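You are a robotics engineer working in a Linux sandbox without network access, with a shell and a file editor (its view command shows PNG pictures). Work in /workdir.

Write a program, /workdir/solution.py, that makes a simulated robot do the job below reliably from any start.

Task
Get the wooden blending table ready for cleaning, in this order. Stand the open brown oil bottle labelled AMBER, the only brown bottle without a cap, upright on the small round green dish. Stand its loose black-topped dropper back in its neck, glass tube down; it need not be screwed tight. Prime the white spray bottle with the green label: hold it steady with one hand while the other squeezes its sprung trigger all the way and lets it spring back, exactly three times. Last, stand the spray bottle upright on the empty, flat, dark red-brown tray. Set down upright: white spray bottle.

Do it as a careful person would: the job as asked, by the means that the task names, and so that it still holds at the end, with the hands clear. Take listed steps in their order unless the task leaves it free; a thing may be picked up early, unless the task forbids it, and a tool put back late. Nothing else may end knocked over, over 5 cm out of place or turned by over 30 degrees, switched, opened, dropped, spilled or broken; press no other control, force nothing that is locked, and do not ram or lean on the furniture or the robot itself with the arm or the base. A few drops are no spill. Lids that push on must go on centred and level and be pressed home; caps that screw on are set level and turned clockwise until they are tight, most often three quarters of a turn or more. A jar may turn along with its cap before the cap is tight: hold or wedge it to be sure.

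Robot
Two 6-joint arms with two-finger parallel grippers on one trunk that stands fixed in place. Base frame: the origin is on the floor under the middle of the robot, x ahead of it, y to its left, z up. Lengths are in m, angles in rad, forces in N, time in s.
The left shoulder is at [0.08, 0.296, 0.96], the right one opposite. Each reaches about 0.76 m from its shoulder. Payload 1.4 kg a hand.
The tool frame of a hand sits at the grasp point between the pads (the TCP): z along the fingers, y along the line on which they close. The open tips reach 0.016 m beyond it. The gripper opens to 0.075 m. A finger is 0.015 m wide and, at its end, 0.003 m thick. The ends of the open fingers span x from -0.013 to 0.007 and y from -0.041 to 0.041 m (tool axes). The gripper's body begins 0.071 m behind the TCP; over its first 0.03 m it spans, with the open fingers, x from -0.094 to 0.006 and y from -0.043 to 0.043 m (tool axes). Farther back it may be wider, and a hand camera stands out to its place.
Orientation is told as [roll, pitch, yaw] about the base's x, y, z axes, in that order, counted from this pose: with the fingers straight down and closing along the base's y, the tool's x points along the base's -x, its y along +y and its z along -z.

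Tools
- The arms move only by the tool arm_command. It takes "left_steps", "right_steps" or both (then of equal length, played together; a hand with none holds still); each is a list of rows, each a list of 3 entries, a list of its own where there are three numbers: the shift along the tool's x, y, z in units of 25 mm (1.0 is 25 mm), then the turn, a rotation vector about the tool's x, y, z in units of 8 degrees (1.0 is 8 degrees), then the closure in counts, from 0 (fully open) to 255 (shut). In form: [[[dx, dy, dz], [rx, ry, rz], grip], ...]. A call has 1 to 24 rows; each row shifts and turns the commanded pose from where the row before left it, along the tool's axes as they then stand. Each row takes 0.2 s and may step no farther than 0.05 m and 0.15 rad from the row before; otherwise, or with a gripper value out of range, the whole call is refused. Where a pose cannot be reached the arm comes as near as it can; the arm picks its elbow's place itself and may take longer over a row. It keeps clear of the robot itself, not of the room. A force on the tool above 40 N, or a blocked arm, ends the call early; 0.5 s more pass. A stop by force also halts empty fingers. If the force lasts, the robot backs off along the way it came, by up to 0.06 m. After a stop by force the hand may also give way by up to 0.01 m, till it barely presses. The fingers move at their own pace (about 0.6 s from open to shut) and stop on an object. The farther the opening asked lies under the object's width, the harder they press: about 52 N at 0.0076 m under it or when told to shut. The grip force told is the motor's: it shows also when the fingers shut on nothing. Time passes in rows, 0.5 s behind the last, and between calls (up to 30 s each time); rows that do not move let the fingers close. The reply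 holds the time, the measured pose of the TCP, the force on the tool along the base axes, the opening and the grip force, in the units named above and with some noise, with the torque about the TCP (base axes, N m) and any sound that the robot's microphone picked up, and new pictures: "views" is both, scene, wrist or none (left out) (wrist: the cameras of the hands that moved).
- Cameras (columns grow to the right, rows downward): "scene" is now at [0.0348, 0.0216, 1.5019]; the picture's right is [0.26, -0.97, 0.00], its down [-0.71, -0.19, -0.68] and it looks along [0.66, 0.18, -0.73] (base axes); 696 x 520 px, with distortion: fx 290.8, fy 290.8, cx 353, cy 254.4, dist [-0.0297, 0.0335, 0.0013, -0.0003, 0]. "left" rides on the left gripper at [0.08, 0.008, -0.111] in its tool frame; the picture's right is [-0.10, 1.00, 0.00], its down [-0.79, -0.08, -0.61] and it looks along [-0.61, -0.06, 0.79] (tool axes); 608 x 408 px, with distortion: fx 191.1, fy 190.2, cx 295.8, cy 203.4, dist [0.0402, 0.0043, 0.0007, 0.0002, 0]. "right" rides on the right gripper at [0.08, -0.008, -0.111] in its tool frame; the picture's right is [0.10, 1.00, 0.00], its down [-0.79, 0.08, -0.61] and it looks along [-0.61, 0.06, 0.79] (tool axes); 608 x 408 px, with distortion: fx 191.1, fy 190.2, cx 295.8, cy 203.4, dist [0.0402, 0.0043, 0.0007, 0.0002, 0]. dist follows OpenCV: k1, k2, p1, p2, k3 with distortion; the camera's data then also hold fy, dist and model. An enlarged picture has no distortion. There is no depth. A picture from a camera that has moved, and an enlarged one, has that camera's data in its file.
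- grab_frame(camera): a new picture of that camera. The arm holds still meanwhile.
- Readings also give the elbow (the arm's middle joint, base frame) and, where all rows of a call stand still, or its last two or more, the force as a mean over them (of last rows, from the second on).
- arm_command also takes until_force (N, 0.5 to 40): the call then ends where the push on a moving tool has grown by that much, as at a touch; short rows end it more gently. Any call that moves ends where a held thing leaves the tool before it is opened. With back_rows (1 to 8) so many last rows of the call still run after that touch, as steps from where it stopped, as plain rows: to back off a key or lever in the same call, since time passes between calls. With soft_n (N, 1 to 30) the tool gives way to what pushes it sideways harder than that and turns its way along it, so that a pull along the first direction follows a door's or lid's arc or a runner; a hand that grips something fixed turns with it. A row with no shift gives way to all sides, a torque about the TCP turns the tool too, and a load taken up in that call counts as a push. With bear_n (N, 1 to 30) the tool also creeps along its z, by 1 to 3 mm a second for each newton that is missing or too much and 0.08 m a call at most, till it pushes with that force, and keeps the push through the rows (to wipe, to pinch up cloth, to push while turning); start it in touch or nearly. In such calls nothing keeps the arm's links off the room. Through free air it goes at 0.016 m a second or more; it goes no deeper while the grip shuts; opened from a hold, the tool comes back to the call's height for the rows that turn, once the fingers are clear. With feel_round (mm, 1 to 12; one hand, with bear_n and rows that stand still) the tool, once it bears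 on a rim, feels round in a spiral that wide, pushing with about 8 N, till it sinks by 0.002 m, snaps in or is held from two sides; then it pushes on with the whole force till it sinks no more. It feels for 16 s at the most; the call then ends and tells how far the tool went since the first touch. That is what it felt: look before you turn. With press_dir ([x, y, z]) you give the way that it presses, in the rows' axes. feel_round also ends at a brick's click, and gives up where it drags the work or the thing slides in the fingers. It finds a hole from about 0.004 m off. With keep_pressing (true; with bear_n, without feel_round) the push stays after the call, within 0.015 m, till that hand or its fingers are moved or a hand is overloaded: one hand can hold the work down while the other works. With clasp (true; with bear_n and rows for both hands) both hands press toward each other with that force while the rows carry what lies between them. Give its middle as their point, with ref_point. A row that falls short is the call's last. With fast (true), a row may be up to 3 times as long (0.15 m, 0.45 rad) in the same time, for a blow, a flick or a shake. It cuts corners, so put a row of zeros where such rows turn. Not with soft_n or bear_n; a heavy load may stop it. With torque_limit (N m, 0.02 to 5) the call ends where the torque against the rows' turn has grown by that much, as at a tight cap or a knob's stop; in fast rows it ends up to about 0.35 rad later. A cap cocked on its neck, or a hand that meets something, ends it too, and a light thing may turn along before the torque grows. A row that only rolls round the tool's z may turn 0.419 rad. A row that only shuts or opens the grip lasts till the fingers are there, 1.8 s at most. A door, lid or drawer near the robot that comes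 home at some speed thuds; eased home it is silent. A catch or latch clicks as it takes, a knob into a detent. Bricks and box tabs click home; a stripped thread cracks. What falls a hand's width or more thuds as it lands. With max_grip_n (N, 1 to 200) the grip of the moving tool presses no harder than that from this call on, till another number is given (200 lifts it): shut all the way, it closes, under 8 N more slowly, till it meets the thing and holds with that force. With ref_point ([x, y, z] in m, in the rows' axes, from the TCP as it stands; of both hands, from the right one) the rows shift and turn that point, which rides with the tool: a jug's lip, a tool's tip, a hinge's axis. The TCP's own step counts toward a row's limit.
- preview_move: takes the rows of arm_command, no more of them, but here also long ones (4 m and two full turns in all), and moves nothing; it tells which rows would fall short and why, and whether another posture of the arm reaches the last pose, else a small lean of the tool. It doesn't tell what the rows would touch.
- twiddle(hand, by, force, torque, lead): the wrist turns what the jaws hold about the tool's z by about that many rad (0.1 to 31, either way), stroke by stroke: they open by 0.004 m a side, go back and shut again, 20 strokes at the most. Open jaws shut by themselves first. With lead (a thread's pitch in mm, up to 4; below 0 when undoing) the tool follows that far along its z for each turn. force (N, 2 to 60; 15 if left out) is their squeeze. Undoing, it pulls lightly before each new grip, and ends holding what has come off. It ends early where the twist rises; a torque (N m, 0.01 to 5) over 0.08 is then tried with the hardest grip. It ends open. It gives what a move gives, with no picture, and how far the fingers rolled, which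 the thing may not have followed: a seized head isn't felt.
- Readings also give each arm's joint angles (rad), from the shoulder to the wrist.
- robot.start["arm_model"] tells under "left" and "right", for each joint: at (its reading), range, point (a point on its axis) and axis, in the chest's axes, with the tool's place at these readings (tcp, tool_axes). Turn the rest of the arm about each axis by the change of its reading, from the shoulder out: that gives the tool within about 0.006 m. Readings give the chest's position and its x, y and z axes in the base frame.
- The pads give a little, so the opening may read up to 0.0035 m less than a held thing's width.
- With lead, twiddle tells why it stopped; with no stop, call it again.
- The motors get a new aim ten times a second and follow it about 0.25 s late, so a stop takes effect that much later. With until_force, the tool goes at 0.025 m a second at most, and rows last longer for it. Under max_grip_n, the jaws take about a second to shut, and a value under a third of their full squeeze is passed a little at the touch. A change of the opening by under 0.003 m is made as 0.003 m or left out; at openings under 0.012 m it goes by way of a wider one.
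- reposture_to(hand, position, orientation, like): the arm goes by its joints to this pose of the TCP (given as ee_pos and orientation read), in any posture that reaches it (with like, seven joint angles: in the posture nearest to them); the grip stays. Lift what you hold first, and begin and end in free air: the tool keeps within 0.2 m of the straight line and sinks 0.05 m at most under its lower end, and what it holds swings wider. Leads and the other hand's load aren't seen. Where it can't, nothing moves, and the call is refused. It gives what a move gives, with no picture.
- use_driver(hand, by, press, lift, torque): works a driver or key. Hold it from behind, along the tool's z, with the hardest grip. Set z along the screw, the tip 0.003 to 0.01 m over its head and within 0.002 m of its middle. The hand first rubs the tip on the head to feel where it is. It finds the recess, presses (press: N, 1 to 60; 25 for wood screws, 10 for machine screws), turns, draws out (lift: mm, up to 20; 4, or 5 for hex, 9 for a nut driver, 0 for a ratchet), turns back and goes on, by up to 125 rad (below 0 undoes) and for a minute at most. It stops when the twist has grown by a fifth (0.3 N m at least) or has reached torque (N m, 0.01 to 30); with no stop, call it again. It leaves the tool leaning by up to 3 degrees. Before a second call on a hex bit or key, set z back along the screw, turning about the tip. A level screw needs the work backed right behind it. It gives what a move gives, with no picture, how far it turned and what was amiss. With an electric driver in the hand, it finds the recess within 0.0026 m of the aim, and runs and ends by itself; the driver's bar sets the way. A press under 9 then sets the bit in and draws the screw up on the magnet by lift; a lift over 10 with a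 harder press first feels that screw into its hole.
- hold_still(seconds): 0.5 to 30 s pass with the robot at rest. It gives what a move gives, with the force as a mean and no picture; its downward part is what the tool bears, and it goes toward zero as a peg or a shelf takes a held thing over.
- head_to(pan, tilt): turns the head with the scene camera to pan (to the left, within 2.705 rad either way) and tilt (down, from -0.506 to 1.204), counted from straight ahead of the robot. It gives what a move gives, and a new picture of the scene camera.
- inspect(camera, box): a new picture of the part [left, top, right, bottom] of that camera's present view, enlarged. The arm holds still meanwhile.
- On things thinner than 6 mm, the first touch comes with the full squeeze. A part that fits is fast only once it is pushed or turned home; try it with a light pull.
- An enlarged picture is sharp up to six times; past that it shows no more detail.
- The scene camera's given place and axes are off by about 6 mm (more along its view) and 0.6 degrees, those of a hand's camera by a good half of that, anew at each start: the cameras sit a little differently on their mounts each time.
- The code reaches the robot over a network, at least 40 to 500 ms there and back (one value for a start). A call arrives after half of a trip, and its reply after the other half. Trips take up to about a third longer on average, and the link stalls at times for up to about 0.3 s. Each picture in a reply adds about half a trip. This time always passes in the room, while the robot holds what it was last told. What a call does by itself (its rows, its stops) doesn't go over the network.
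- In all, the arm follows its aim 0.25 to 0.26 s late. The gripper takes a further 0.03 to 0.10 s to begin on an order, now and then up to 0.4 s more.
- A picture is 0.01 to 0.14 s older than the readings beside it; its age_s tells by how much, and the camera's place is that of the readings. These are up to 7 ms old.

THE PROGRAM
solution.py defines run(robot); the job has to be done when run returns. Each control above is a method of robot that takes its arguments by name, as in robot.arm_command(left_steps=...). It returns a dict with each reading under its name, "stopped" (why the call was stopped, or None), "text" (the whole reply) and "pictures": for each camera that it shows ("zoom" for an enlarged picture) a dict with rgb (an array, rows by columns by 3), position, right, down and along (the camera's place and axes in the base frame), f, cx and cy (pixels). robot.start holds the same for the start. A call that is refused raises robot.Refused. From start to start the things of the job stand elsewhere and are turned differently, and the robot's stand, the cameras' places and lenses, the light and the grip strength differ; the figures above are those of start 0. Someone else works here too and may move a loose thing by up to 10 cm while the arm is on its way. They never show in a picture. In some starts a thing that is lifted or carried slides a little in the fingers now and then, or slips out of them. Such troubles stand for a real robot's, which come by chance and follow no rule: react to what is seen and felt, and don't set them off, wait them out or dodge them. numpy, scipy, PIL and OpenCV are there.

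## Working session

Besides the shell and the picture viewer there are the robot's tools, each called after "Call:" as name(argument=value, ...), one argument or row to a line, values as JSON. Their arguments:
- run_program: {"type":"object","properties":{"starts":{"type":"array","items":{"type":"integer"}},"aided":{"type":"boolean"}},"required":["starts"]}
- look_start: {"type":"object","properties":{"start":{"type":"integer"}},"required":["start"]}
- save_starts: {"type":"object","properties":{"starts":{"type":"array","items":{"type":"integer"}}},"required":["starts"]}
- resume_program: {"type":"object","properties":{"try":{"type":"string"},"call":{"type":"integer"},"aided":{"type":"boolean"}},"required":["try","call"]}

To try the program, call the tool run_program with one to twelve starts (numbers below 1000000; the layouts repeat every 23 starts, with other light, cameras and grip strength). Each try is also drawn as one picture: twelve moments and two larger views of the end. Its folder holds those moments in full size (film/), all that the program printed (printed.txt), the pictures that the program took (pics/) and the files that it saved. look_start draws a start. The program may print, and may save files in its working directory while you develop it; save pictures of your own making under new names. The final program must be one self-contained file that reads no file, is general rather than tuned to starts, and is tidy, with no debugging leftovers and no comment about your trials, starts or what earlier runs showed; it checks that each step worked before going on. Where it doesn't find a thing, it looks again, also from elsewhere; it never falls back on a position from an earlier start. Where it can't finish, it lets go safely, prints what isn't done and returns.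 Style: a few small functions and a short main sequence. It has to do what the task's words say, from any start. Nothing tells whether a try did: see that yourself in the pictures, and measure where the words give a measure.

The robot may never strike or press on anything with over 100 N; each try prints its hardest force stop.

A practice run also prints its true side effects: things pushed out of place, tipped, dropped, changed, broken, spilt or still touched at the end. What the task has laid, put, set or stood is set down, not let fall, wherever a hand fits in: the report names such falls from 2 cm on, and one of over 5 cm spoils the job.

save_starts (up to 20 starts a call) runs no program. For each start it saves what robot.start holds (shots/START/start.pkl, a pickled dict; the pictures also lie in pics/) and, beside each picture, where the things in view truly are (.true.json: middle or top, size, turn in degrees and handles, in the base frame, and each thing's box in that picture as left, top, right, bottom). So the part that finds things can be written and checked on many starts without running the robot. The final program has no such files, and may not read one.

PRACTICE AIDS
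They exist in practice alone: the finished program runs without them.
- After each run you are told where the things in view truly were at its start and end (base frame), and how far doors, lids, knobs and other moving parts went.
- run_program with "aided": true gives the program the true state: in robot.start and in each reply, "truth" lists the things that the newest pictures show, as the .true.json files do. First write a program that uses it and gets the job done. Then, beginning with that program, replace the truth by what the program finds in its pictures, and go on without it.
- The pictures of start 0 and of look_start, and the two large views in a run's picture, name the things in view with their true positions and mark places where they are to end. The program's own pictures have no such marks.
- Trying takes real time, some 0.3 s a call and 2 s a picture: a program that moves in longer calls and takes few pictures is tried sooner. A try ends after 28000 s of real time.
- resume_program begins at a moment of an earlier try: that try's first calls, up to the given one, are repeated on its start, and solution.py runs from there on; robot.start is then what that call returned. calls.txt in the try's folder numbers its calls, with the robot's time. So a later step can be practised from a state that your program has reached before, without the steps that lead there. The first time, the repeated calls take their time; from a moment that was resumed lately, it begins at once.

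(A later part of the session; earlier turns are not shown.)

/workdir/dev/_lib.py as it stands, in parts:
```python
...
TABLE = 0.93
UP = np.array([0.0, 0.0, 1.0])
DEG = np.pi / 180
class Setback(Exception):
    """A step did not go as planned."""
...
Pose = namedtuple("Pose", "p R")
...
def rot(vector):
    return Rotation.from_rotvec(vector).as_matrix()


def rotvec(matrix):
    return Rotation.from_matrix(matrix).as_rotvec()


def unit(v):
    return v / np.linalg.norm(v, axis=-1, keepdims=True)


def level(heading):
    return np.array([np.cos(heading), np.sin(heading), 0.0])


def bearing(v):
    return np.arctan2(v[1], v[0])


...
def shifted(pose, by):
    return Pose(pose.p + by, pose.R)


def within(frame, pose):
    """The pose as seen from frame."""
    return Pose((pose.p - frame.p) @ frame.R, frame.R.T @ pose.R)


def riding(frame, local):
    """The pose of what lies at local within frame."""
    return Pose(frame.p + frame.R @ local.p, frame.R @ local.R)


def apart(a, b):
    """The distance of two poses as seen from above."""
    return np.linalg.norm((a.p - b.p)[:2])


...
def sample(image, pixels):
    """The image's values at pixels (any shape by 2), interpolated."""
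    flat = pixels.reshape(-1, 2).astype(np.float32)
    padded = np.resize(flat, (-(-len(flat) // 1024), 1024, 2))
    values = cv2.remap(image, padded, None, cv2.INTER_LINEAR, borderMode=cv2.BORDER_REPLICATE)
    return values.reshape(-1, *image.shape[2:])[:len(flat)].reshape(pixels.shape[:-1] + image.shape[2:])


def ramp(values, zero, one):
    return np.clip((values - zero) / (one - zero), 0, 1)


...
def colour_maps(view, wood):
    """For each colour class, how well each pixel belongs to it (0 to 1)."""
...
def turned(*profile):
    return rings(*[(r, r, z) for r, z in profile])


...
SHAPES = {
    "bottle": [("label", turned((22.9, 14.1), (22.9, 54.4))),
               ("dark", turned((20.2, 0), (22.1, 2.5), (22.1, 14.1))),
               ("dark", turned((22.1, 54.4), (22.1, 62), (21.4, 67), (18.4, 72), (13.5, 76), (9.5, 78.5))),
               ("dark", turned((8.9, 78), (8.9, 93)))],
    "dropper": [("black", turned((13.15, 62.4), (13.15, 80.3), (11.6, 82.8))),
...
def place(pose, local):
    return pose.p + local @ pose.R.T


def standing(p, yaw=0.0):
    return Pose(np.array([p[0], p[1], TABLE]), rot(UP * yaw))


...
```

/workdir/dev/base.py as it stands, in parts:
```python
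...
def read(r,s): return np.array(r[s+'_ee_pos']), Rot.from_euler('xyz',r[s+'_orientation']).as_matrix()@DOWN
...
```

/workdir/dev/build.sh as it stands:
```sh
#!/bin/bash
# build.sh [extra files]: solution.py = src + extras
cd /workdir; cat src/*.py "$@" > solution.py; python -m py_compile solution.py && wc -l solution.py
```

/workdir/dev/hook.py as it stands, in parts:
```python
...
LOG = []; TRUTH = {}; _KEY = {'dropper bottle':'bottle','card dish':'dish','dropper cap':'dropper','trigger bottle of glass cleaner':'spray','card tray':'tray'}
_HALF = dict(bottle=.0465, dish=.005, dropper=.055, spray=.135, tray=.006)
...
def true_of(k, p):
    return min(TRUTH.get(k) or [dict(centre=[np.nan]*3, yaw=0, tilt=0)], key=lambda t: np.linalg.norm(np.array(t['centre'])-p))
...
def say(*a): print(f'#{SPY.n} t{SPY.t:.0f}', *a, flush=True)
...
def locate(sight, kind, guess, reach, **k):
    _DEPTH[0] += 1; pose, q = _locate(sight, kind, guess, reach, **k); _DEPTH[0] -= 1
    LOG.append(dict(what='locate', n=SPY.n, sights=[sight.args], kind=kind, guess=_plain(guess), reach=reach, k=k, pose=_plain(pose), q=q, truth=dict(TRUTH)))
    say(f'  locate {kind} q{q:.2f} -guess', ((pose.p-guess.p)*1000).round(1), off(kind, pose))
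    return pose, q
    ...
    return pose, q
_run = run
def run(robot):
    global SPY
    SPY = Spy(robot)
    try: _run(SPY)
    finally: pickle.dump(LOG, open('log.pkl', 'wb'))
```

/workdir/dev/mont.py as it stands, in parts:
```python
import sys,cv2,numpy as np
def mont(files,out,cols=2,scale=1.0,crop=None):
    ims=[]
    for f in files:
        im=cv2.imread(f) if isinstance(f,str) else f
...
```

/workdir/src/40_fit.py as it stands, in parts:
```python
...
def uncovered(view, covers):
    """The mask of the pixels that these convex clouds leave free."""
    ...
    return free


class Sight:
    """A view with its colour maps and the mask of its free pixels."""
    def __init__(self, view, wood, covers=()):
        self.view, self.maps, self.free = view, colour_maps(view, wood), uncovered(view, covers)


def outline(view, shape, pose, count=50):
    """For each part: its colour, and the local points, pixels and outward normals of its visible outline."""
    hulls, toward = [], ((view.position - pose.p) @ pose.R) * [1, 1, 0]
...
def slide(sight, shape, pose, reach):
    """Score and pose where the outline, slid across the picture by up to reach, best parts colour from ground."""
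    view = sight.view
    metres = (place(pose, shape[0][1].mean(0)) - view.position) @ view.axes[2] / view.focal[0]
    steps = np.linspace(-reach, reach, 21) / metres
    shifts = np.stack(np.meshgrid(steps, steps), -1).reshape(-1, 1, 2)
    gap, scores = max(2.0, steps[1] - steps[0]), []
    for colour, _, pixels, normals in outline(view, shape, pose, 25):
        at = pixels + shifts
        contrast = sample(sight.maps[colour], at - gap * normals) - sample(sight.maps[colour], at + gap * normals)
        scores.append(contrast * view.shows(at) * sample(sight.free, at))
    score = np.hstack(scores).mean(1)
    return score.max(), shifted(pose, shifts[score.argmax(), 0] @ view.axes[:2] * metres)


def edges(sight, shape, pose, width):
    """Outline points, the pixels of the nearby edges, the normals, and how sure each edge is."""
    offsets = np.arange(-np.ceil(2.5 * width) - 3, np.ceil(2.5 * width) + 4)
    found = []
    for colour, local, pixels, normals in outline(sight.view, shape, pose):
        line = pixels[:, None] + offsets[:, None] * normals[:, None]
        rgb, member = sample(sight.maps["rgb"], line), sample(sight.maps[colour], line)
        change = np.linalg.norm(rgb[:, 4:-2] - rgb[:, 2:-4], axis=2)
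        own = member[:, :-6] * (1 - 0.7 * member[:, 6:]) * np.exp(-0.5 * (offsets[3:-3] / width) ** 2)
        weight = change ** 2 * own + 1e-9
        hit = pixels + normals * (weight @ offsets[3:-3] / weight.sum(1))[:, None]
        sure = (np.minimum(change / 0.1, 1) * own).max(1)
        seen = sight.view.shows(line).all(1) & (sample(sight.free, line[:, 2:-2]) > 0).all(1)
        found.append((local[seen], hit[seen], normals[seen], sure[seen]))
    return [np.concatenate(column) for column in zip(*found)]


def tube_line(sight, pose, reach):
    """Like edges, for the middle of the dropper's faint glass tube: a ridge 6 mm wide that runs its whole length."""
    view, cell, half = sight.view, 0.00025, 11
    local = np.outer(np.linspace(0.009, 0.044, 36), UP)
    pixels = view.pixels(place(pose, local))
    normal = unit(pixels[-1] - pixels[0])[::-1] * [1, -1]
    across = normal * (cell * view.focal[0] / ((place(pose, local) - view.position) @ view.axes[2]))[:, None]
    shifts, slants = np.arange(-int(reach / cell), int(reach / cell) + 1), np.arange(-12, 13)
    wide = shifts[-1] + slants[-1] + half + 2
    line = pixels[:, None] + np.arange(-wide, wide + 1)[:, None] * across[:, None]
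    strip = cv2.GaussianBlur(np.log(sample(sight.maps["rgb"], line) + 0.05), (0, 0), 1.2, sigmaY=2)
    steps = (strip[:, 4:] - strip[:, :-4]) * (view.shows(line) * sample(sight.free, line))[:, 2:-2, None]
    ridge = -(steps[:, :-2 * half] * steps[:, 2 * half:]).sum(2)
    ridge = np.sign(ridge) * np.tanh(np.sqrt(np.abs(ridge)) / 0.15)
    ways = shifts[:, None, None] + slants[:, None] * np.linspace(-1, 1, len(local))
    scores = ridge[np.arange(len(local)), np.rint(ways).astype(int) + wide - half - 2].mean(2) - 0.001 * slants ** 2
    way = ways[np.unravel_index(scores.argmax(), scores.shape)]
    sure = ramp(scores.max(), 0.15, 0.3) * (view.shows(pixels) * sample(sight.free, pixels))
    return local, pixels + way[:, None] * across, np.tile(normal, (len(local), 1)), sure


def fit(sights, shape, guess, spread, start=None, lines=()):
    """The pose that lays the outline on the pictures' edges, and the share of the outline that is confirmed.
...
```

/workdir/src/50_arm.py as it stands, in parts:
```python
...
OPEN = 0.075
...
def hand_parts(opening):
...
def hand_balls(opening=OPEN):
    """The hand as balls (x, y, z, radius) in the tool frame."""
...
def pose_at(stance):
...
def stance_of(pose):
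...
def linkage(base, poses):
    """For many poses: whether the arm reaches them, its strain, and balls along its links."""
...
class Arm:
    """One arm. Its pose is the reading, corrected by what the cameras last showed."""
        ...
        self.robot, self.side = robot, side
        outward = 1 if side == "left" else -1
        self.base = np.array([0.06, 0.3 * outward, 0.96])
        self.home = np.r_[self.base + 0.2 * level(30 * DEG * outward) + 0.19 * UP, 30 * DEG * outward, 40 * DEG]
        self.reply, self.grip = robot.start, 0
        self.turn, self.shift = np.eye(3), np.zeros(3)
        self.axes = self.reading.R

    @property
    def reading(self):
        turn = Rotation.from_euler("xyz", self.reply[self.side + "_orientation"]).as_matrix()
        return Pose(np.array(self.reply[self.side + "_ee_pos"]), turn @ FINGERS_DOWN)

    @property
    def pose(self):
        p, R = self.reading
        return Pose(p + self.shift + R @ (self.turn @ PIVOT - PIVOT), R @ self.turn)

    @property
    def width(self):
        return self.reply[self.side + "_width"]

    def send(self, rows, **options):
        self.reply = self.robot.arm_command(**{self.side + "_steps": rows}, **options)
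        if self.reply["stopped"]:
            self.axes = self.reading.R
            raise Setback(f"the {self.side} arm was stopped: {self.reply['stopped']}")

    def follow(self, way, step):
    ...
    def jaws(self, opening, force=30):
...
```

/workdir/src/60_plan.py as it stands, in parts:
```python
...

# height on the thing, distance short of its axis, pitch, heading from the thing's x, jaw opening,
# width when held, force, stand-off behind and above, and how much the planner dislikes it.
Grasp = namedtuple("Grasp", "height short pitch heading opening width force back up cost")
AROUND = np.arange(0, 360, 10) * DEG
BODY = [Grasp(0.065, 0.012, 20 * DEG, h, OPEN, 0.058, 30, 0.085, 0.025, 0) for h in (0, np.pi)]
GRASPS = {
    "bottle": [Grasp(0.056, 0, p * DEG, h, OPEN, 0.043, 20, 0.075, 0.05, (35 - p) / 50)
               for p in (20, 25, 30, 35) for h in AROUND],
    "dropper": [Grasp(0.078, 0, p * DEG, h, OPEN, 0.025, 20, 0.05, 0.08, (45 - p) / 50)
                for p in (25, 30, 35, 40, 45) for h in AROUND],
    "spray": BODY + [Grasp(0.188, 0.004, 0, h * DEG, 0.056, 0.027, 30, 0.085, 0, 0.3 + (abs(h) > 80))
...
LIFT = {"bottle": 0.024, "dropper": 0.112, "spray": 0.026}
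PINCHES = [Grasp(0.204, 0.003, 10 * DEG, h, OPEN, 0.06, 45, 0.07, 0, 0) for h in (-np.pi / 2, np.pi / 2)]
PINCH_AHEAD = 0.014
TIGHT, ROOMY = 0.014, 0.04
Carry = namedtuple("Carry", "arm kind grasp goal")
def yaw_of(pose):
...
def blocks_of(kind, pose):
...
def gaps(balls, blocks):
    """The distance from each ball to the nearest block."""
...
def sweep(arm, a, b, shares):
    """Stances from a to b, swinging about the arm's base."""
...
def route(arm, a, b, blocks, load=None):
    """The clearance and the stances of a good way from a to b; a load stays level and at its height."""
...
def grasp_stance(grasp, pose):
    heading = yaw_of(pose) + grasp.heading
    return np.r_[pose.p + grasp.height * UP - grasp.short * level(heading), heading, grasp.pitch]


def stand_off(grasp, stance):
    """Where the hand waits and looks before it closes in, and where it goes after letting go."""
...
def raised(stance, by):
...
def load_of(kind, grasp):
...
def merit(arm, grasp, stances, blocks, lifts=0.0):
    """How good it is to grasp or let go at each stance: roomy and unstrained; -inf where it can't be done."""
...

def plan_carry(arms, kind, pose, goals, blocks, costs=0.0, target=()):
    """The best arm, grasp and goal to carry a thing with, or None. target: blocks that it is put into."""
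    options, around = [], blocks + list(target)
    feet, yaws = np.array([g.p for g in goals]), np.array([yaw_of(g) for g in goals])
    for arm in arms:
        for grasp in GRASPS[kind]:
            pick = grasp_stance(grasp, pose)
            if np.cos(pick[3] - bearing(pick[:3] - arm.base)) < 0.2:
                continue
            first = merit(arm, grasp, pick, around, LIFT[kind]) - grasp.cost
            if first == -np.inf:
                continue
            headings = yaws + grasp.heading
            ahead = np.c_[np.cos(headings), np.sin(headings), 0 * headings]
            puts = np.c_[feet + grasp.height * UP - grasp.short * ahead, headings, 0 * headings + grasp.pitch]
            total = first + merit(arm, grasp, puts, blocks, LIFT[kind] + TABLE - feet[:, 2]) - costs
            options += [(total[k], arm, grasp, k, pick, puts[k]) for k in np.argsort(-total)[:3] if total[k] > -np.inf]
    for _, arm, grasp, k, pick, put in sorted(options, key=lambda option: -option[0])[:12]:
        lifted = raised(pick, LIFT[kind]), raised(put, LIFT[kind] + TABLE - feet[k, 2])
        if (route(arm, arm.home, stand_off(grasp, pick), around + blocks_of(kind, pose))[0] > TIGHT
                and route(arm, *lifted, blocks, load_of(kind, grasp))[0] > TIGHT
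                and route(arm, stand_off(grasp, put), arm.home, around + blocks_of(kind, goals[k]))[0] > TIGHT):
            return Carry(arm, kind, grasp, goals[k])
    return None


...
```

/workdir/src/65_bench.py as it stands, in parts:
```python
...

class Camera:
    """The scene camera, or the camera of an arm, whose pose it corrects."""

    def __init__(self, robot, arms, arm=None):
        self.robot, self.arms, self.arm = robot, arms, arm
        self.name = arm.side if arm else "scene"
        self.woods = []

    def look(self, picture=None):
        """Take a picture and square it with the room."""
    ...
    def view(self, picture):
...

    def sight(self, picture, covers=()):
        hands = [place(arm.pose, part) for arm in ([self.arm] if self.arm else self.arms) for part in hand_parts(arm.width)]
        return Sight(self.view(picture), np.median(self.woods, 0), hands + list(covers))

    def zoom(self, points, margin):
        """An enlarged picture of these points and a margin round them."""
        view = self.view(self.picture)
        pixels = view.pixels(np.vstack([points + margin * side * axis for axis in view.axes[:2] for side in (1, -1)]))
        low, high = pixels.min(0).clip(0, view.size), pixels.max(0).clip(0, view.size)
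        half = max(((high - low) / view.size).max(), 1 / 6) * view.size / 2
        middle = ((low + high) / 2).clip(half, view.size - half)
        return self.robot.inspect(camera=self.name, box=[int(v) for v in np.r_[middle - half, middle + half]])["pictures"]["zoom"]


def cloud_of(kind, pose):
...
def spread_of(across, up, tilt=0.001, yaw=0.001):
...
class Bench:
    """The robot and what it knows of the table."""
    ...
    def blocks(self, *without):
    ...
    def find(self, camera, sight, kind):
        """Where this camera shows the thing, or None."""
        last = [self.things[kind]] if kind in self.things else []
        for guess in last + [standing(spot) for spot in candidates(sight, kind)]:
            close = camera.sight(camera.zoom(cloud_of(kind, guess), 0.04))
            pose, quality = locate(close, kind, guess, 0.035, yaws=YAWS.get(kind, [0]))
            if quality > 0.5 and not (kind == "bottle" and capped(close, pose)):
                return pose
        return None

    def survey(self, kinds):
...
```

View /workdir/view/a.png

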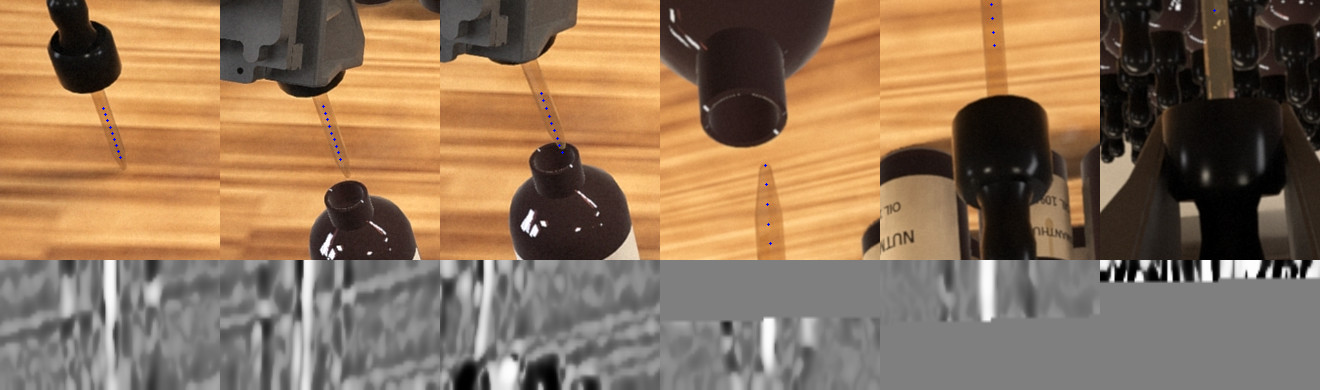

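```bash
cd /workdir && python - <<'EOF'
p='src/40_fit.py'; s=open(p).read()
s=s.replace('''    gap, scores = max(2.0, steps[1] - steps[0]), []
    for colour, _, pixels, normals in outline(view, shape, pose, 25):
        at = pixels + shifts
        contrast = sample(sight.maps[colour], at - gap * normals) - sample(sight.maps[colour], at + gap * normals)
        scores.append(contrast * view.shows(at) * sample(sight.free, at))
    score = np.hstack(scores).mean(1)
''','''    gap, contrasts, shown = max(2.0, steps[1] - steps[0]), [], []
    for colour, _, pixels, normals in outline(view, shape, pose, 25):
        at = pixels + shifts
        contrasts.append(sample(sight.maps[colour], at - gap * normals) - sample(sight.maps[colour], at + gap * normals))
        shown.append(sight.shows(at))
    shown = np.hstack(shown)
    score = (np.hstack(contrasts) * shown).mean(1) / shown.mean(1).clip(0.4)
''')
s=s.replace('''        self.view, self.maps, self.free = view, colour_maps(view, wood), uncovered(view, covers)
''','''        self.view, self.maps, self.free = view, colour_maps(view, wood), uncovered(view, covers)

    def shows(self, pixels):
        return self.view.shows(pixels) & (sample(self.free, pixels) > 0)
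''')
s=s.replace("seen = sight.view.shows(line).all(1) & (sample(sight.free, line[:, 2:-2]) > 0).all(1)","seen = sight.shows(line[:, 1:-1]).all(1)")
s=s.replace("(view.shows(line) * sample(sight.free, line))[:, 2:-2, None]","sight.shows(line)[:, 2:-2, None]")
s=s.replace("(view.shows(pixels) * sample(sight.free, pixels))","sight.shows(pixels)")
open(p,'w').write(s)

p='src/50_arm.py'; s=open(p).read()
s=s.replace('''    def send(self''','''    @property
    def balls(self):
        """The hand and the links as balls, where they are now."""
        own, pose = hand_balls(self.width), self.pose
        return np.vstack([np.c_[place(pose, own[:, :3]), own[:, 3]], linkage(self.base, Pose(pose.p[None], pose.R[None]))[2][0]])

    def send(self''')
open(p,'w').write(s)

p='src/60_plan.py'; s=open(p).read()
s=s.replace('''# height on the thing, distance short of its axis, pitch, heading from the thing's x, jaw opening,
# width when held, force, stand-off behind and above, and how much the planner dislikes it.
Grasp = namedtuple("Grasp", "height short pitch heading opening width force back up cost")''','''# height on the thing, distance short of its axis, pitch, heading from the thing's x, jaw opening, width when
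# held, force, stand-off behind and above, how much the planner dislikes it, and offset along the thing's x.
Grasp = namedtuple("Grasp", "height short pitch heading opening width force back up cost ahead", defaults=[0])''')
s=s.replace("OPEN, 0.025, 20, 0.05, 0.08","OPEN, 0.027, 20, 0.05, 0.08").replace("Grasp(0.078, 0,","Grasp(0.076, 0,")
s=s.replace('''0.06, 45, 0.07, 0, 0) for h in (-np.pi / 2, np.pi / 2)]
PINCH_AHEAD = 0.014
''','''0.05, 60, 0.07, 0, 0, 0.013) for h in (-np.pi / 2, np.pi / 2)]
''')
s=s.replace("    return np.r_[pose.p + grasp.height * UP - grasp.short * level(heading), heading, grasp.pitch]","    return np.r_[place(pose, np.array([grasp.ahead, 0, grasp.height])) - grasp.short * level(heading), heading, grasp.pitch]")
i=s.index("def plan_carry(")
s=s[:i]+'''def put_merits(arm, kind, grasp, goals, blocks):
    """How good each goal is for a thing held with this grasp."""
    feet, headings = np.array([g.p for g in goals]), np.array([yaw_of(g) for g in goals]) + grasp.heading
    ahead = np.c_[np.cos(headings), np.sin(headings), 0 * headings]
    puts = np.c_[feet + grasp.height * UP - grasp.short * ahead, headings, 0 * headings + grasp.pitch]
    merits = merit(arm, grasp, puts, blocks, LIFT[kind] + TABLE - feet[:, 2])
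    if kind == "dropper":  # the head and the hand have to see the tube from different sides
        merits -= 4 * ramp(np.abs(np.cross(ahead, unit(feet * [1, 1, 0]))[:, 2]), 0.65, 0.2)
    return merits


def hover(kind, grasp, pose):
    """The stance in which the thing is carried over this pose."""
    return raised(grasp_stance(grasp, pose), LIFT[kind] + TABLE - pose.p[2])


def plan_carry(arms, kind, pose, goals, costs, blocks, target):
    """The best arm, grasp and goal to carry a thing with, or None. target: the blocks of what it goes onto."""
    options, around = [], blocks + target
    for arm in arms:
        for grasp in GRASPS[kind]:
            pick = grasp_stance(grasp, pose)
            if np.cos(pick[3] - bearing(pick[:3] - arm.base)) > 0.2:
                first = merit(arm, grasp, pick, around, LIFT[kind]) - grasp.cost
                total = first + put_merits(arm, kind, grasp, goals, blocks) - costs if first > -np.inf else np.array([first])
                options += [(total[k], arm, grasp, goals[k]) for k in np.argsort(-total)[:3] if total[k] > -np.inf]
    for _, arm, grasp, goal in sorted(options, key=lambda option: -option[0])[:12]:
        ways = [(arm.home, stand_off(grasp, grasp_stance(grasp, pose)), around + blocks_of(kind, pose)),
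                (hover(kind, grasp, pose), hover(kind, grasp, goal), blocks, load_of(kind, grasp)),
                (stand_off(grasp, grasp_stance(grasp, goal)), arm.home, around + blocks_of(kind, goal))]
        if all(route(arm, *way)[0] > TIGHT for way in ways):
            return Carry(arm, kind, grasp, goal)
    return None


def priming_merits(arms, poses, blocks):
    """For each pose of the spray bottle, the merit of the best way to prime it, and that way."""
    def merits_of(arm, grasp):
        return merit(arm, grasp, np.array([grasp_stance(grasp, pose) for pose in poses]), blocks)

    ways = [(holder, hold, squeezer, pinch) for holder, squeezer in (arms, arms[::-1]) for hold in BODY for pinch in PINCHES
            if np.sin(hold.heading - pinch.heading) * squeezer.base[1] > 0]
    merits = [merits_of(*way[:2]) + merits_of(*way[2:]) for way in ways]
    return np.max(merits, 0), [ways[k] for k in np.argmax(merits, 0)]
'''
open(p,'w').write(s)

p='src/65_bench.py'; s=open(p).read()
s=s.replace('''    def sight(self, picture, covers=()):
        hands = [place(arm.pose, part) for arm in ([self.arm] if self.arm else self.arms) for part in hand_parts(arm.width)]
        return Sight(self.view(picture), np.median(self.woods, 0), hands + list(covers))

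    def zoom(self, points, margin):
        """An enlarged picture of these points and a margin round them."""''','''    def sight(self, picture):
        covers = [place(arm.pose, part) for arm in ([self.arm] if self.arm else self.arms) for part in hand_parts(arm.width)]
        if not self.arm:
            covers += [ball[:3] + ball[3] * BALL for arm in self.arms for ball in arm.balls if ball[3] > 0.01]
        return Sight(self.view(picture), np.median(self.woods, 0), covers)

    def zoom(self, points, margin):
        """An enlarged sight of these points and a margin round them."""''')
s=s.replace('''        return self.robot.inspect(camera=self.name, box=[int(v) for v in np.r_[middle - half, middle + half]])["pictures"]["zoom"]
''','''        box = [int(v) for v in np.r_[middle - half, middle + half]]
        return self.sight(self.robot.inspect(camera=self.name, box=box)["pictures"]["zoom"])
''')
s=s.replace("close = camera.sight(camera.zoom(cloud_of(kind, guess), 0.04))","close = camera.zoom(cloud_of(kind, guess), 0.04)")
s=s.replace("class Camera:","BALL = turned((700, -700), (1000, 0), (700, 700))[::4]\n\n\nclass Camera:")
open(p,'w').write(s)
EOF
cat > src/70_moves.py <<'EOF'


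# ---------------------------------------------------------------- handling

def travel(bench, arm, goal, without=(), load=None):
    """Go to a stance, round the things and the other arm."""
    others = [(x, y, 0, 0, 0, r, z - r, z + r) for other in bench.arms if other is not arm for x, y, z, r in other.balls[::2]]
    clear, stances = route(arm, stance_of(arm.pose), goal, bench.blocks(*without) + others, load)
    if clear < 0.002:
        raise Setback(f"the {arm.side} arm has no clear way")
    way = np.vstack([sweep(arm, a, b, np.linspace(0, 1, 20)[1:]) for a, b in zip(stances, stances[1:])])
    arm.follow(list(map(Pose, *pose_at(way))), 0.04 if load is None else 0.02)


def leave_start(arm):
    arm.follow([pose_at([0.22, arm.pose.p[1], 1.12, 0, 50 * DEG]), pose_at(arm.home)], 0.04)


def confirm(bench, kind):
    """Check with the scene camera, unless the arms hide it, that a thing still stands where it stood."""
    known = bench.things[kind]
    close = bench.scene.zoom(cloud_of(kind, known), 0.03)
    if close.shows(close.view.pixels(cloud_of(kind, known))).mean() > 0.5:
        seen, quality = locate(close, kind, known, 0.012)
        if quality < 0.3 or apart(seen, known) > 0.008:
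            raise Setback(f"the {kind} has been moved")


def sight_in(bench, arm, kind, reach):
    """Correct the arm's pose by where its camera shows a thing of the table."""
    camera, known = bench.cameras[arm], bench.things[kind]
    camera.look()
    seen, quality = locate(camera.zoom(cloud_of(kind, known), reach), kind, known, reach, up=0.015)
    if quality < 0.25:
        raise Setback(f"the {kind} is not in front of the hand")
    arm.shift += known.p - seen.p


def close_in(bench, arm, kind, grasp):
    """Bring the open fingers round a thing, looking before the last stretch and again at its end."""
    stance = grasp_stance(grasp, bench.things[kind])
    arm.jaws(grasp.opening)
    travel(bench, arm, stand_off(grasp, stance))
    confirm(bench, kind)
    sight_in(bench, arm, kind, 0.032)
    arm.move(pose_at(stand_off(grasp, stance)), near=0.004)
    arm.move(pose_at(stance), near=0.003)
    sight_in(bench, arm, kind, 0.012)
    arm.move(pose_at(stance), near=0.002)


def grip(arm, kind, grasp):
    arm.jaws(0, grasp.force)
    if abs(arm.width - grasp.width) > 0.007:
        raise Setback(f"the fingers did not get the {kind}")


def let_go(arm, grasp):
    arm.jaws(grasp.opening)
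    arm.move(pose_at(stand_off(grasp, stance_of(arm.pose))))


class Load:
    """A thing in a hand."""

    def __init__(self, bench, plan):
        self.bench, (self.arm, self.kind, self.grasp, _) = bench, plan
        self.source = bench.things[self.kind]
        self.local = within(self.arm.pose, self.source)

    @property
    def pose(self):
        return riding(self.arm.pose, self.local)

    def move(self, goal, **options):
        self.arm.move(riding(goal, within(self.pose, self.arm.pose)), **options)

    def carry_over(self, goal, target):
        travel(self.bench, self.arm, hover(self.kind, self.grasp, goal), (self.kind, target), load_of(self.kind, self.grasp))

    def sight(self, target, reach):
        """Measure anew where the thing sits in the fingers and where it is over its target."""
        bench, camera, shape, lines = self.bench, self.bench.cameras[self.arm], SHAPES[self.kind], []
        if self.kind == "spray":
            camera.look()
        else:
            sight_in(bench, self.arm, target, reach)
        close = camera.zoom(cloud_of(self.kind, self.pose), 0.02)
        spread = spread_of(0.004, 0.004, 0.03)
        pose = fit([close], shape, self.pose, spread, slide(close, shape, self.pose, 0.012)[1])[0]
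        if self.kind == "dropper":
            tube = place(pose, np.outer([-0.02, 0.06], UP))
            lines = [(sight, tube_line(sight, pose, 0.008)) for sight in (camera.zoom(tube, 0.015), bench.scene.zoom(tube, 0.015))]
            pose = fit([close], shape, self.pose, spread, pose, lines)[0]
        self.local = within(self.arm.pose, pose)
        if self.kind == "spray":
            seen, quality = locate(bench.scene.zoom(cloud_of("spray", pose), reach), "spray", pose, reach)
            self.arm.shift += (seen.p - pose.p) * (quality > 0.3)

    def lower(self, goal):
        """Go down toward goal till something bears the thing; returns how high over goal that is."""
        self.move(shifted(goal, 0.006 * UP), step=0.008)
        stalls = 0
        while stalls < 2 and self.pose.p[2] > goal.p[2] - 0.025:
            height = self.pose.p[2]
            self.move(Pose(np.r_[goal.p[:2], height - 0.003], goal.R))
            stalled = height - self.pose.p[2] < 0.001
            stalls = (stalls + 1 + (height < goal.p[2] + 0.002)) * stalled
        return self.pose.p[2] - goal.p[2]


def pick_up(bench, plan):
    arm, kind, grasp, _ = plan
    close_in(bench, arm, kind, grasp)
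    grip(arm, kind, grasp)
    load = Load(bench, plan)
    arm.move(pose_at(hover(kind, grasp, load.source)), near=0.004)
    return load


def set_down(load, goal, target):
    load.carry_over(goal, target)
    if target:
        confirm(load.bench, target)
    above = {"bottle": 0.016, "dropper": 0.08, "spray": 0.02}[load.kind]
    for reach in (0.03, 0.01, 0.01, 0.01):
        load.sight(target, reach)
        if apart(load.pose, goal) < (0.0012 if load.kind == "dropper" else 0.003) and reach < 0.03:
            break
        load.move(shifted(goal, above * UP), near=0.0012)
    if load.kind == "dropper":
        for height in (0.073, 0.066, 0.045, 0.02):
            load.move(shifted(goal, height * UP), step=0.008)
            if load.pose.p[2] > goal.p[2] + height + 0.006:
                raise Setback("the tube missed the neck")
    if load.lower(goal) > 0.008:
        raise Setback(f"the {load.kind} came to rest too high")
    load.bench.things[load.kind] = goal
    let_go(load.arm, load.grasp)
    travel(load.bench, load.arm, load.arm.home)
EOF
cat > dev/e5.py <<'EOF'


def seats(bench, kind, target):
    T = bench.things[target]
    yaws = [(a + b) * DEG for a in (0, 180) for b in range(-20, 21, 5)] if target == 'tray' else AROUND
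    return [Pose(T.p + {'dish': .004, 'bottle': .019, 'tray': .004}[target] * UP, T.R @ rot(UP * y)) for y in yaws], 0

def spots(bench):
    T = bench.things
    P = [standing((x, y), a) for x in np.arange(bench.edge + .07, .62, .03) for y in np.arange(-.21, .22, .03) for a in np.arange(0, 360, 15) * DEG]
    P = [p for p in P if apart(p, T['dish']) > .12 and gaps(np.r_[p.p - .02 * UP, .07], blocks_of('tray', T['tray'])) > .01]
    m, w = priming_merits(bench.arms, P, bench.blocks('spray')); k = np.argsort(-m)[:150]; k = k[m[k] > -9]
    return [P[i] for i in k], -m[k] + 2 * np.array([apart(P[i], T['spray']) for i in k])

def do(bench, kind, target):
    goals, costs = seats(bench, kind, target) if target else spots(bench)
    T = bench.things
    plan = plan_carry(bench.arms, kind, T[kind], goals, costs, bench.blocks(kind, target), blocks_of(target, T[target]) if target else [])
    say('PLAN', kind, plan.arm.side, np.array(plan.grasp), plan.goal.p, yaw_of(plan.goal) / DEG)
    set_down(pick_up(bench, plan), plan.goal, target)

def run(robot):
    bench = Bench(robot)
    for arm in bench.arms: leave_start(arm)
    bench.survey(list(SHAPES))
    do(bench, 'bottle', 'dish')
    bench.survey(['bottle', 'dropper'])
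    do(bench, 'dropper', 'bottle')
    bench.survey(['dropper', 'spray'])
    do(bench, 'spray', None)
    bench.survey(['spray'])
    m, w = priming_merits(bench.arms, [bench.things['spray']], bench.blocks('spray'))
    holder, hold, squeezer, pinch = w[0]; say('PRIME', m, holder.side)
    close_in(bench, holder, 'spray', hold); grip(holder, 'spray', hold)
    close_in(bench, squeezer, 'spray', pinch)
    for i in range(3):
        squeezer.jaws(0, pinch.force); bench.cameras[squeezer].look()
        say('squeeze', squeezer.width, squeezer.reply[squeezer.side + '_gripper_force'], TRUTH.get('trigger'), TRUTH['spray'][0]['centre'], TRUTH['spray'][0]['tilt'])
        LOG.append(dict(what='snap', name='sq', n=SPY.n, sights=[bench.cameras[squeezer].zoom(cloud_of('spray', bench.things['spray'])[-200:], .02).args]))
        squeezer.jaws(OPEN); bench.cameras[squeezer].look()
        say('open', squeezer.width, TRUTH.get('trigger')[0]['now'], TRUTH['spray'][0]['centre'], TRUTH['spray'][0]['tilt'])
    let_go(squeezer, pinch); travel(bench, squeezer, squeezer.home)
    let_go(holder, hold); travel(bench, holder, holder.home)
    bench.survey(['spray', 'tray'])
    do(bench, 'spray', 'tray')
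    bench.survey(['spray'])
EOF
python - <<'EOF'
p='/workdir/dev/hook.py'; s=open(p).read()
s=s.replace("_run = run\n",'''_lower = Load.lower
def _l(self, goal):
    say('lower from', ((self.pose.p-goal.p)*1000).round(1)); h = _lower(self, goal); say('lowered to', ((self.pose.p-goal.p)*1000).round(1)); return h
Load.lower = _l
_jaws = Arm.jaws
def _j(self, opening, force=30):
    _jaws(self, opening, force)
    if opening == 0: say('shut', self.side, self.width, self.reply[self.side+'_gripper_force'], 'shift', (self.shift*1000).round(1), 'turn', (rotvec(self.turn)/DEG).round(1))
Arm.jaws = _j
_tube = tube_line
def tube_line(sight, pose, reach):
    r = _tube(sight, pose, reach); d = ((r[1]-sight.view.pixels(place(pose, r[0])))*r[2]).sum(1)
    say('  tube px', d[[0,-1]].round(1), 'sure', r[3].mean().round(2)); return r
_sight = Load.sight
def _ls(self, target, reach):
    _sight(self, target, reach)
    if target:
        a, b = true_of(self.kind, self.pose.p), true_of(target, self.pose.p)
        est = place(self.pose, _HALF[self.kind]*UP) - self.bench.things[target].p - _HALF[target]*UP
        say('REL est', (est*1000).round(1), 'err', ((est-np.array(a['centre'])+b['centre'])*1000).round(1))
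Load.sight = _ls
_run = run
''')
s=s.replace("    finally: pickle","    except Exception:\n        import traceback; print(traceback.format_exc()[-900:])\n    finally:\n        print('.' * 1500)\n        pickle")
open(p,'w').write(s)
EOF
dev/build.sh dev/e5.py dev/hook.py
```

```text
1090 solution.py
```

Call:
run_program(
  starts=[11],
  aided=true,
)

```text
start 11: the program ran to its end; ended at 88 s after 86 calls; force stops 0; side effects: oil amber/cap is still touched; picture: runs/010_start11/film.png
truly, at the start (base frame, m): dropper bottle middle [0.644, 0.179, 0.977], turned -80.0 degrees; card dish middle [0.455, 0.234, 0.935], turned -131.0 degrees; dropper cap middle [0.57, 0.3, 0.985], turned -90.0 degrees; trigger bottle of glass cleaner middle [0.562, 0.023, 1.065], turned 103.0 degrees; spray bottle trigger middle [0.57, -0.013, 1.155], turned to -0.0 degrees (shut 0.0, open 20.0); card tray middle [0.473, -0.235, 0.936], turned 3.0 degrees; dropper bottle middle [0.712, 0.257, 0.977], turned -43.0 degrees; dropper bottle middle [0.718, 0.306, 0.977], turned -133.0 degrees; dropper bottle middle [0.718, 0.359, 0.977], turned 72.0 degrees; dropper bottle middle [0.677, 0.501, 0.977], turned -126.0 degrees; dropper cap middle [0.712, 0.257, 1.004], turned -43.0 degrees; dropper cap middle [0.718, 0.306, 1.004], turned -133.0 degrees; dropper cap middle [0.718, 0.359, 1.004], turned 72.0 degrees; dropper cap middle [0.677, 0.501, 1.004], turned -126.0 degrees
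truly, at the end (base frame, m): dropper bottle middle [0.459, 0.235, 0.981], turned -90.0 degrees; card dish middle [0.455, 0.234, 0.935], turned -131.0 degrees; dropper cap middle [0.461, 0.234, 1.021], turned -110.0 degrees; trigger bottle of glass cleaner middle [0.562, 0.023, 1.065], turned 103.0 degrees; spray bottle trigger middle [0.57, -0.013, 1.155], turned to -0.0 degrees (shut 0.0, open 20.0); card tray middle [0.473, -0.235, 0.936], turned 3.0 degrees; dropper cap middle [0.712, 0.257, 1.004], turned -43.0 degrees; dropper bottle middle [0.712, 0.257, 0.977], turned -43.0 degrees; dropper cap middle [0.718, 0.306, 1.004], turned -133.0 degrees; dropper bottle middle [0.718, 0.306, 0.977], turned -133.0 degrees; dropper cap middle [0.718, 0.359, 1.004], turned 72.0 degrees; dropper bottle middle [0.718, 0.359, 0.977], turned 72.0 degrees; dropper cap middle [0.677, 0.501, 1.004], turned -126.0 degrees; dropper cap middle [0.773, 0.398, 1.004], turned 142.0 degrees; dropper bottle middle [0.677, 0.501, 0.977], turned -126.0 degrees; dropper bottle middle [0.813, 0.257, 0.994], turned 170.0 degrees
truly, parts that move: spray bottle trigger turns from 0 (shut) to 20 (open) degrees: -0 at the start, -0 to -0 on the way, -0 at the end
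2.2]
#76 t78   locate bottle q0.83 -guess [ 2.  -0.1  0.4] -true [-2.7 -0.6 -0. ] lean 0.0/0
#77 t78   fit dropper q0.86 -guess [-0.9  0.5 -0.2] -true [-5.2  0.2 -2.2] lean 0.4/1
#79 t78   tube px [ 0.9 -2.8] sure 1.0
#79 t78   tube px [-2.7 -2.8] sure 1.0
#79 t78   fit dropper q0.86 -guess [ 0.2 -0.3 -0.1] -true [-4.6 -0.2 -2.1] lean 0.7/1
#79 t78 REL est [ -0.9   0.3 108.3] err [ 0.1  0.3 -1.7]
#83 t85 lower from [ 0.6 -0.3 20.8]
#86 t88 lowered to [ 2.5 -0.7 10.2]
Traceback (most recent call last):
  File "solution.py", line 1085, in run
    try: _run(SPY)
         ~~~~^^^^^
  File "solution.py", line 985, in run
    do(bench, 'dropper', 'bottle')
    ~~^^^^^^^^^^^^^^^^^^^^^^^^^^^^
  File "solution.py", line 977, in do
    set_down(pick_up(bench, plan), plan.goal, target)
    ~~~~~~~~^^^^^^^^^^^^^^^^^^^^^^^^^^^^^^^^^^^^^^^^^
  File "solution.py", line 954, in set_down
    raise Setback(f"the {load.kind} came to rest too high")
<run_path>.Setback: the dropper came to rest too high

.........................................................................................................................................................................................................................................................................................................................................................................................................................................................................................................................................................................................................................................................................................................................................................................................................................................................................................................................................................................................................................................................................................................................................................................................................................................................................................................................................................................................................................................................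...................................................................................................
```

```bash
cd /workdir
sed -i "s/print('.' \* 1500)/print(' ' * 1500)/" dev/hook.py; cut -c1-150 runs/010_start11/printed.txt | sed -n 6,52p
```

```text
#8 t9 PLAN bottle left [ 0.056  0.     0.611  0.     0.075  0.043 20.     0.075  0.05   0.     0.   ] [0.45  0.234 0.934] -9.999938006767149
#13 t16   locate bottle q0.74 -guess [22.2 -3.6 -4.3] -true [17.3 -3.1 -4.8] lean 0.0/0
#18 t22   locate bottle q0.77 -guess [ 1.5  3.  -0.1] -true [-3.3  3.5 -0.6] lean 0.0/0
#21 t27 shut left 0.043 16.3 shift [-23.7   0.5   4.4] turn [ 0.7 -1.9  0.8]
#27 t34   locate dish q0.73 -guess [ 0.4 -0.3 -0. ] -true [-4.9 -0.6  0. ] lean 0.0/0
#29 t34   locate dish q0.66 -guess [ 0.3 -1.  -2. ] -true [-4.9 -1.2 -1.9] lean 0.0/0
#30 t34   fit bottle q0.84 -guess [-1.3 -0.4 -0.3] -true [-6.2 -1.1  1.2] lean 1.8/2
#30 t34 REL est [ 0.   0.1 82.1] err [-1.  -0.9  1.1]
#37 t40   locate dish q0.43 -guess [ 0.4 -1.4  0.9] -true [-4.8 -1.6  0.9] lean 0.0/0
#38 t40   fit bottle q0.90 -guess [-0.2 -0.9 -0.2] -true [-5.4 -1.   1.3] lean 0.4/0
#38 t40 REL est [ 0.8  0.3 60.3] err [-0.2 -0.7  1.3]
#38 t40 lower from [ 0.5  0.2 14.8]
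#43 t45 lowered to [ 2.6 -0.1  1.7]
#48 t52   locate bottle q0.70 -guess [4.6 0.7 0. ] -true [-4.6 -0.6 -0.5] lean 0.0/0
#49 t52   locate dropper q0.74 -guess [-0.1 -0.5  0. ] -true [-5.4 -0.8  0. ] lean 0.0/0
#49 t52 PLAN dropper left [ 0.076  0.     0.698  0.     0.075  0.027 20.     0.05   0.08   0.1    0.   ] [0.454 0.234 0.953] -19.999838054549517
#52 t57   locate dropper q0.70 -guess [0.1 0.1 0. ] -true [-5.4 -0.7  0. ] lean 0.0/0
#54 t57   locate dropper q0.64 -guess [-1.4  0.8 -6.3] -true [-6.9  0.1 -6.2] lean 0.0/0
#59 t62   locate dropper q0.65 -guess [0.8 1.1 4.4] -true [-4.6  0.4  4.4] lean 0.0/0
#61 t67 shut left 0.026 16.1 shift [-23.8   0.9   7.3] turn [ 0.6 -2.2  1.4]
#64 t73   locate bottle q0.68 -guess [-0.1 -0.1  0. ] -true [-4.7 -0.6 -0.4] lean 0.0/0
#66 t73   locate bottle q0.89 -guess [-4.5 -2.2  2.2] -true [-9.1 -2.8  1.8] lean 0.0/0
#67 t73   fit dropper q0.87 -guess [-1.8  0.2  0.4] -true [-3.8 -0.4 -2.6] lean 1.6/1
#69 t73   tube px [0. 0.] sure 1.0
#69 t73   tube px [0.7 0.7] sure 1.0
#69 t73   fit dropper q0.88 -guess [-2.2  0.3  0.4] -true [-4.  -0.3 -2.6] lean 1.8/1
#69 t73 REL est [  5.7   6.2 111.8] err [ 0.7  0.2 -2.2]
#76 t78   locate bottle q0.83 -guess [ 2.  -0.1  0.4] -true [-2.7 -0.6 -0. ] lean 0.0/0
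#77 t78   fit dropper q0.86 -guess [-0.9  0.5 -0.2] -true [-5.2  0.2 -2.2] lean 0.4/1
#79 t78   tube px [ 0.9 -2.8] sure 1.0
#79 t78   tube px [-2.7 -2.8] sure 1.0
#79 t78   fit dropper q0.86 -guess [ 0.2 -0.3 -0.1] -true [-4.6 -0.2 -2.1] lean 0.7/1
#79 t78 REL est [ -0.9   0.3 108.3] err [ 0.1  0.3 -1.7]
#83 t85 lower from [ 0.6 -0.3 20.8]
#86 t88 lowered to [ 2.5 -0.7 10.2]
Traceback (most recent call last):
  File "solution.py", line 1085, in run
    try: _run(SPY)
         ~~~~^^^^^
  File "solution.py", line 985, in run
    do(bench, 'dropper', 'bottle')
    ~~^^^^^^^^^^^^^^^^^^^^^^^^^^^^
  File "solution.py", line 977, in do
    set_down(pick_up(bench, plan), plan.goal, target)
    ~~~~~~~~^^^^^^^^^^^^^^^^^^^^^^^^^^^^^^^^^^^^^^^^^
  File "solution.py", line 954, in set_down
    raise Setback(f"the {load.kind} came to rest too high")
```

```bash
cd /workdir && cat start0/pics/000_scene.json | head -40; cat > dev/e6.py <<'EOF'


def run(robot):
    arm = Arm(robot, 'left'); arm.grip = 255
    def tr(tag):
        robot.grab_frame(camera='left'); p = np.array([.46, .234, 1.0])
        a, b = true_of('dropper', p), true_of('bottle', p)
        say(tag, (arm.pose.p - p0.p) * 1000, 'rel', (np.array(a['centre']) - b['centre']) * 1000, a['tilt'], b['tilt'], b['centre'], arm.reply['left_force'])
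    p0 = arm.pose; tr('start')
    for d in [(-1, 0), (-2, 0), (-3, 0), (-4, 0), (-3, 1.5), (-3, -1.5), (-2, 0)]:
        arm.move(Pose(np.r_[p0.p[:2] + np.array(d) / 1000, arm.pose.p[2] - .0005], p0.R)); tr(d)
    arm.jaws(0.032); tr('open'); arm.jaws(OPEN); tr('open')
    LOG.append(dict(what='x', n=0))
    robot.inspect(camera='left', box=[200, 100, 400, 235])
EOF
dev/build.sh dev/e6.py dev/hook.py
```

```text
{"position": [0.0348, 0.0216, 1.5019], "right": [0.2587, -0.966, 0.0], "down": [-0.7063, -0.1891, -0.6822], "along": [0.659, 0.1765, -0.7312], "f": 290.8, "cx": 353.0, "cy": 254.4, "fy": 290.8, "dist": [-0.0297, 0.0335, 0.0013, -0.0003, 0], "model": "radial", "age_s": 0.044}1058 solution.py
```

Call:
resume_program(
  try="010_start11",
  call=86,
  aided=true,
)

```text
start 11: the program ran to its end; ended at 98 s after 20 calls; force stops 0; side effects: none; picture: runs/011_start11/film.png
truly, at the start (base frame, m): dropper bottle middle [0.644, 0.179, 0.977], turned -80.0 degrees; card dish middle [0.455, 0.234, 0.935], turned -131.0 degrees; dropper cap middle [0.57, 0.3, 0.985], turned -90.0 degrees; trigger bottle of glass cleaner middle [0.562, 0.023, 1.065], turned 103.0 degrees; spray bottle trigger middle [0.57, -0.013, 1.155], turned to -0.0 degrees (shut 0.0, open 20.0); card tray middle [0.473, -0.235, 0.936], turned 3.0 degrees; dropper bottle middle [0.712, 0.257, 0.977], turned -43.0 degrees; dropper bottle middle [0.718, 0.306, 0.977], turned -133.0 degrees; dropper bottle middle [0.718, 0.359, 0.977], turned 72.0 degrees; dropper bottle middle [0.677, 0.501, 0.977], turned -126.0 degrees; dropper cap middle [0.712, 0.257, 1.004], turned -43.0 degrees; dropper cap middle [0.718, 0.306, 1.004], turned -133.0 degrees; dropper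 cap middle [0.718, 0.359, 1.004], turned 72.0 degrees; dropper cap middle [0.677, 0.501, 1.004], turned -126.0 degrees
truly, at the end (base frame, m): dropper bottle middle [0.458, 0.235, 0.981], turned -90.0 degrees; card dish middle [0.455, 0.234, 0.935], turned -131.0 degrees; dropper cap middle [0.458, 0.235, 1.019], turned -106.0 degrees; trigger bottle of glass cleaner middle [0.562, 0.023, 1.065], turned 103.0 degrees; spray bottle trigger middle [0.57, -0.013, 1.155], turned to -0.0 degrees (shut 0.0, open 20.0); card tray middle [0.473, -0.235, 0.936], turned 3.0 degrees; dropper cap middle [0.712, 0.257, 1.004], turned -43.0 degrees; dropper bottle middle [0.712, 0.257, 0.977], turned -43.0 degrees; dropper cap middle [0.718, 0.306, 1.004], turned -133.0 degrees; dropper bottle middle [0.718, 0.306, 0.977], turned -133.0 degrees; dropper cap middle [0.718, 0.359, 1.004], turned 72.0 degrees; dropper bottle middle [0.718, 0.359, 0.977], turned 72.0 degrees; dropper cap middle [0.677, 0.501, 1.004], turned -126.0 degrees; dropper bottle middle [0.677, 0.501, 0.977], turned -126.0 degrees; dropper cap middle [0.773, 0.398, 1.004], turned 142.0 degrees; dropper bottle middle [0.813, 0.257, 0.994], turned 170.0 degrees
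truly, parts that move: spray bottle trigger turns from 0 (shut) to 20 (open) degrees: -0 at the start, -0 to -0 on the way, -0 at the end
#1 t88 start [0. 0. 0.] rel [ 2. -1. 40.] 1 0 [0.459, 0.235, 0.981] [2.3, 0.6, 2.5]
#3 t88 (-1, 0) [0.3 0.3 0. ] rel [ 2. -1. 40.] 1 0 [0.459, 0.235, 0.981] [3.3, 0.2, 3.7]
#5 t89 (-2, 0) [-0.5  0.3  0.2] rel [ 2. -1. 40.] 1 1 [0.458, 0.235, 0.981] [3.9, -0.8, 2.9]
#7 t90 (-3, 0) [-2.4  0.1  0.2] rel [ 2.  0. 40.] 1 1 [0.457, 0.235, 0.981] [1.6, -0.9, 1.2]
#9 t91 (-4, 0) [-2.8 -0.3  0.2] rel [ 1.  0. 40.] 1 2 [0.457, 0.235, 0.981] [4.5, 0.3, 2.6]
#11 t93 (-3, 1.5) [-2.7  1.6  0.2] rel [ 1.  0. 40.] 1 2 [0.457, 0.235, 0.981] [4.2, -1.0, 2.9]
#13 t94 (-3, -1.5) [-3.8 -0.1  0.2] rel [ 1.  0. 40.] 1 2 [0.457, 0.235, 0.981] [3.4, -0.1, 1.4]
#15 t96 (-2, 0) [-3.7 -0.3  0.2] rel [ 1.  0. 40.] 1 2 [0.457, 0.235, 0.981] [-0.1, 1.6, 0.3]
#17 t97 open [-9.1  0.5 -6.8] rel [ 0.  0. 38.] 16 0 [0.458, 0.235, 0.981] [-2.4, 0.9, 0.8]
#19 t98 open [-9.1  0.6 -6.9] rel [ 0.  0. 38.] 16 0 [0.458, 0.235, 0.981] [1.8, -0.2, 1.4]
```

```bash
cd /workdir && ls runs/011_start11/pics | tail -5; python - <<'EOF'
import cv2,glob,numpy as np,sys
sys.path.insert(0,'dev')
from mont import mont
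f=sorted(glob.glob('runs/011_start11/pics/*zoom.png'))[-1]
g=lambda im:(255*(im/255)**.5).astype(np.uint8)
l=sorted(glob.glob('runs/011_start11/pics/*left.png'))
a=cv2.imread(l[-3])[100:235,200:400]; a=cv2.resize(a,(608,410),interpolation=cv2.INTER_CUBIC)
mont([g(a)[::-1,::-1],g(cv2.imread(f))[::-1,::-1]],'view/a.png',2)
EOF
```

```text
119_left.png
121_left.json
121_left.png
122_zoom.json
122_zoom.png
```

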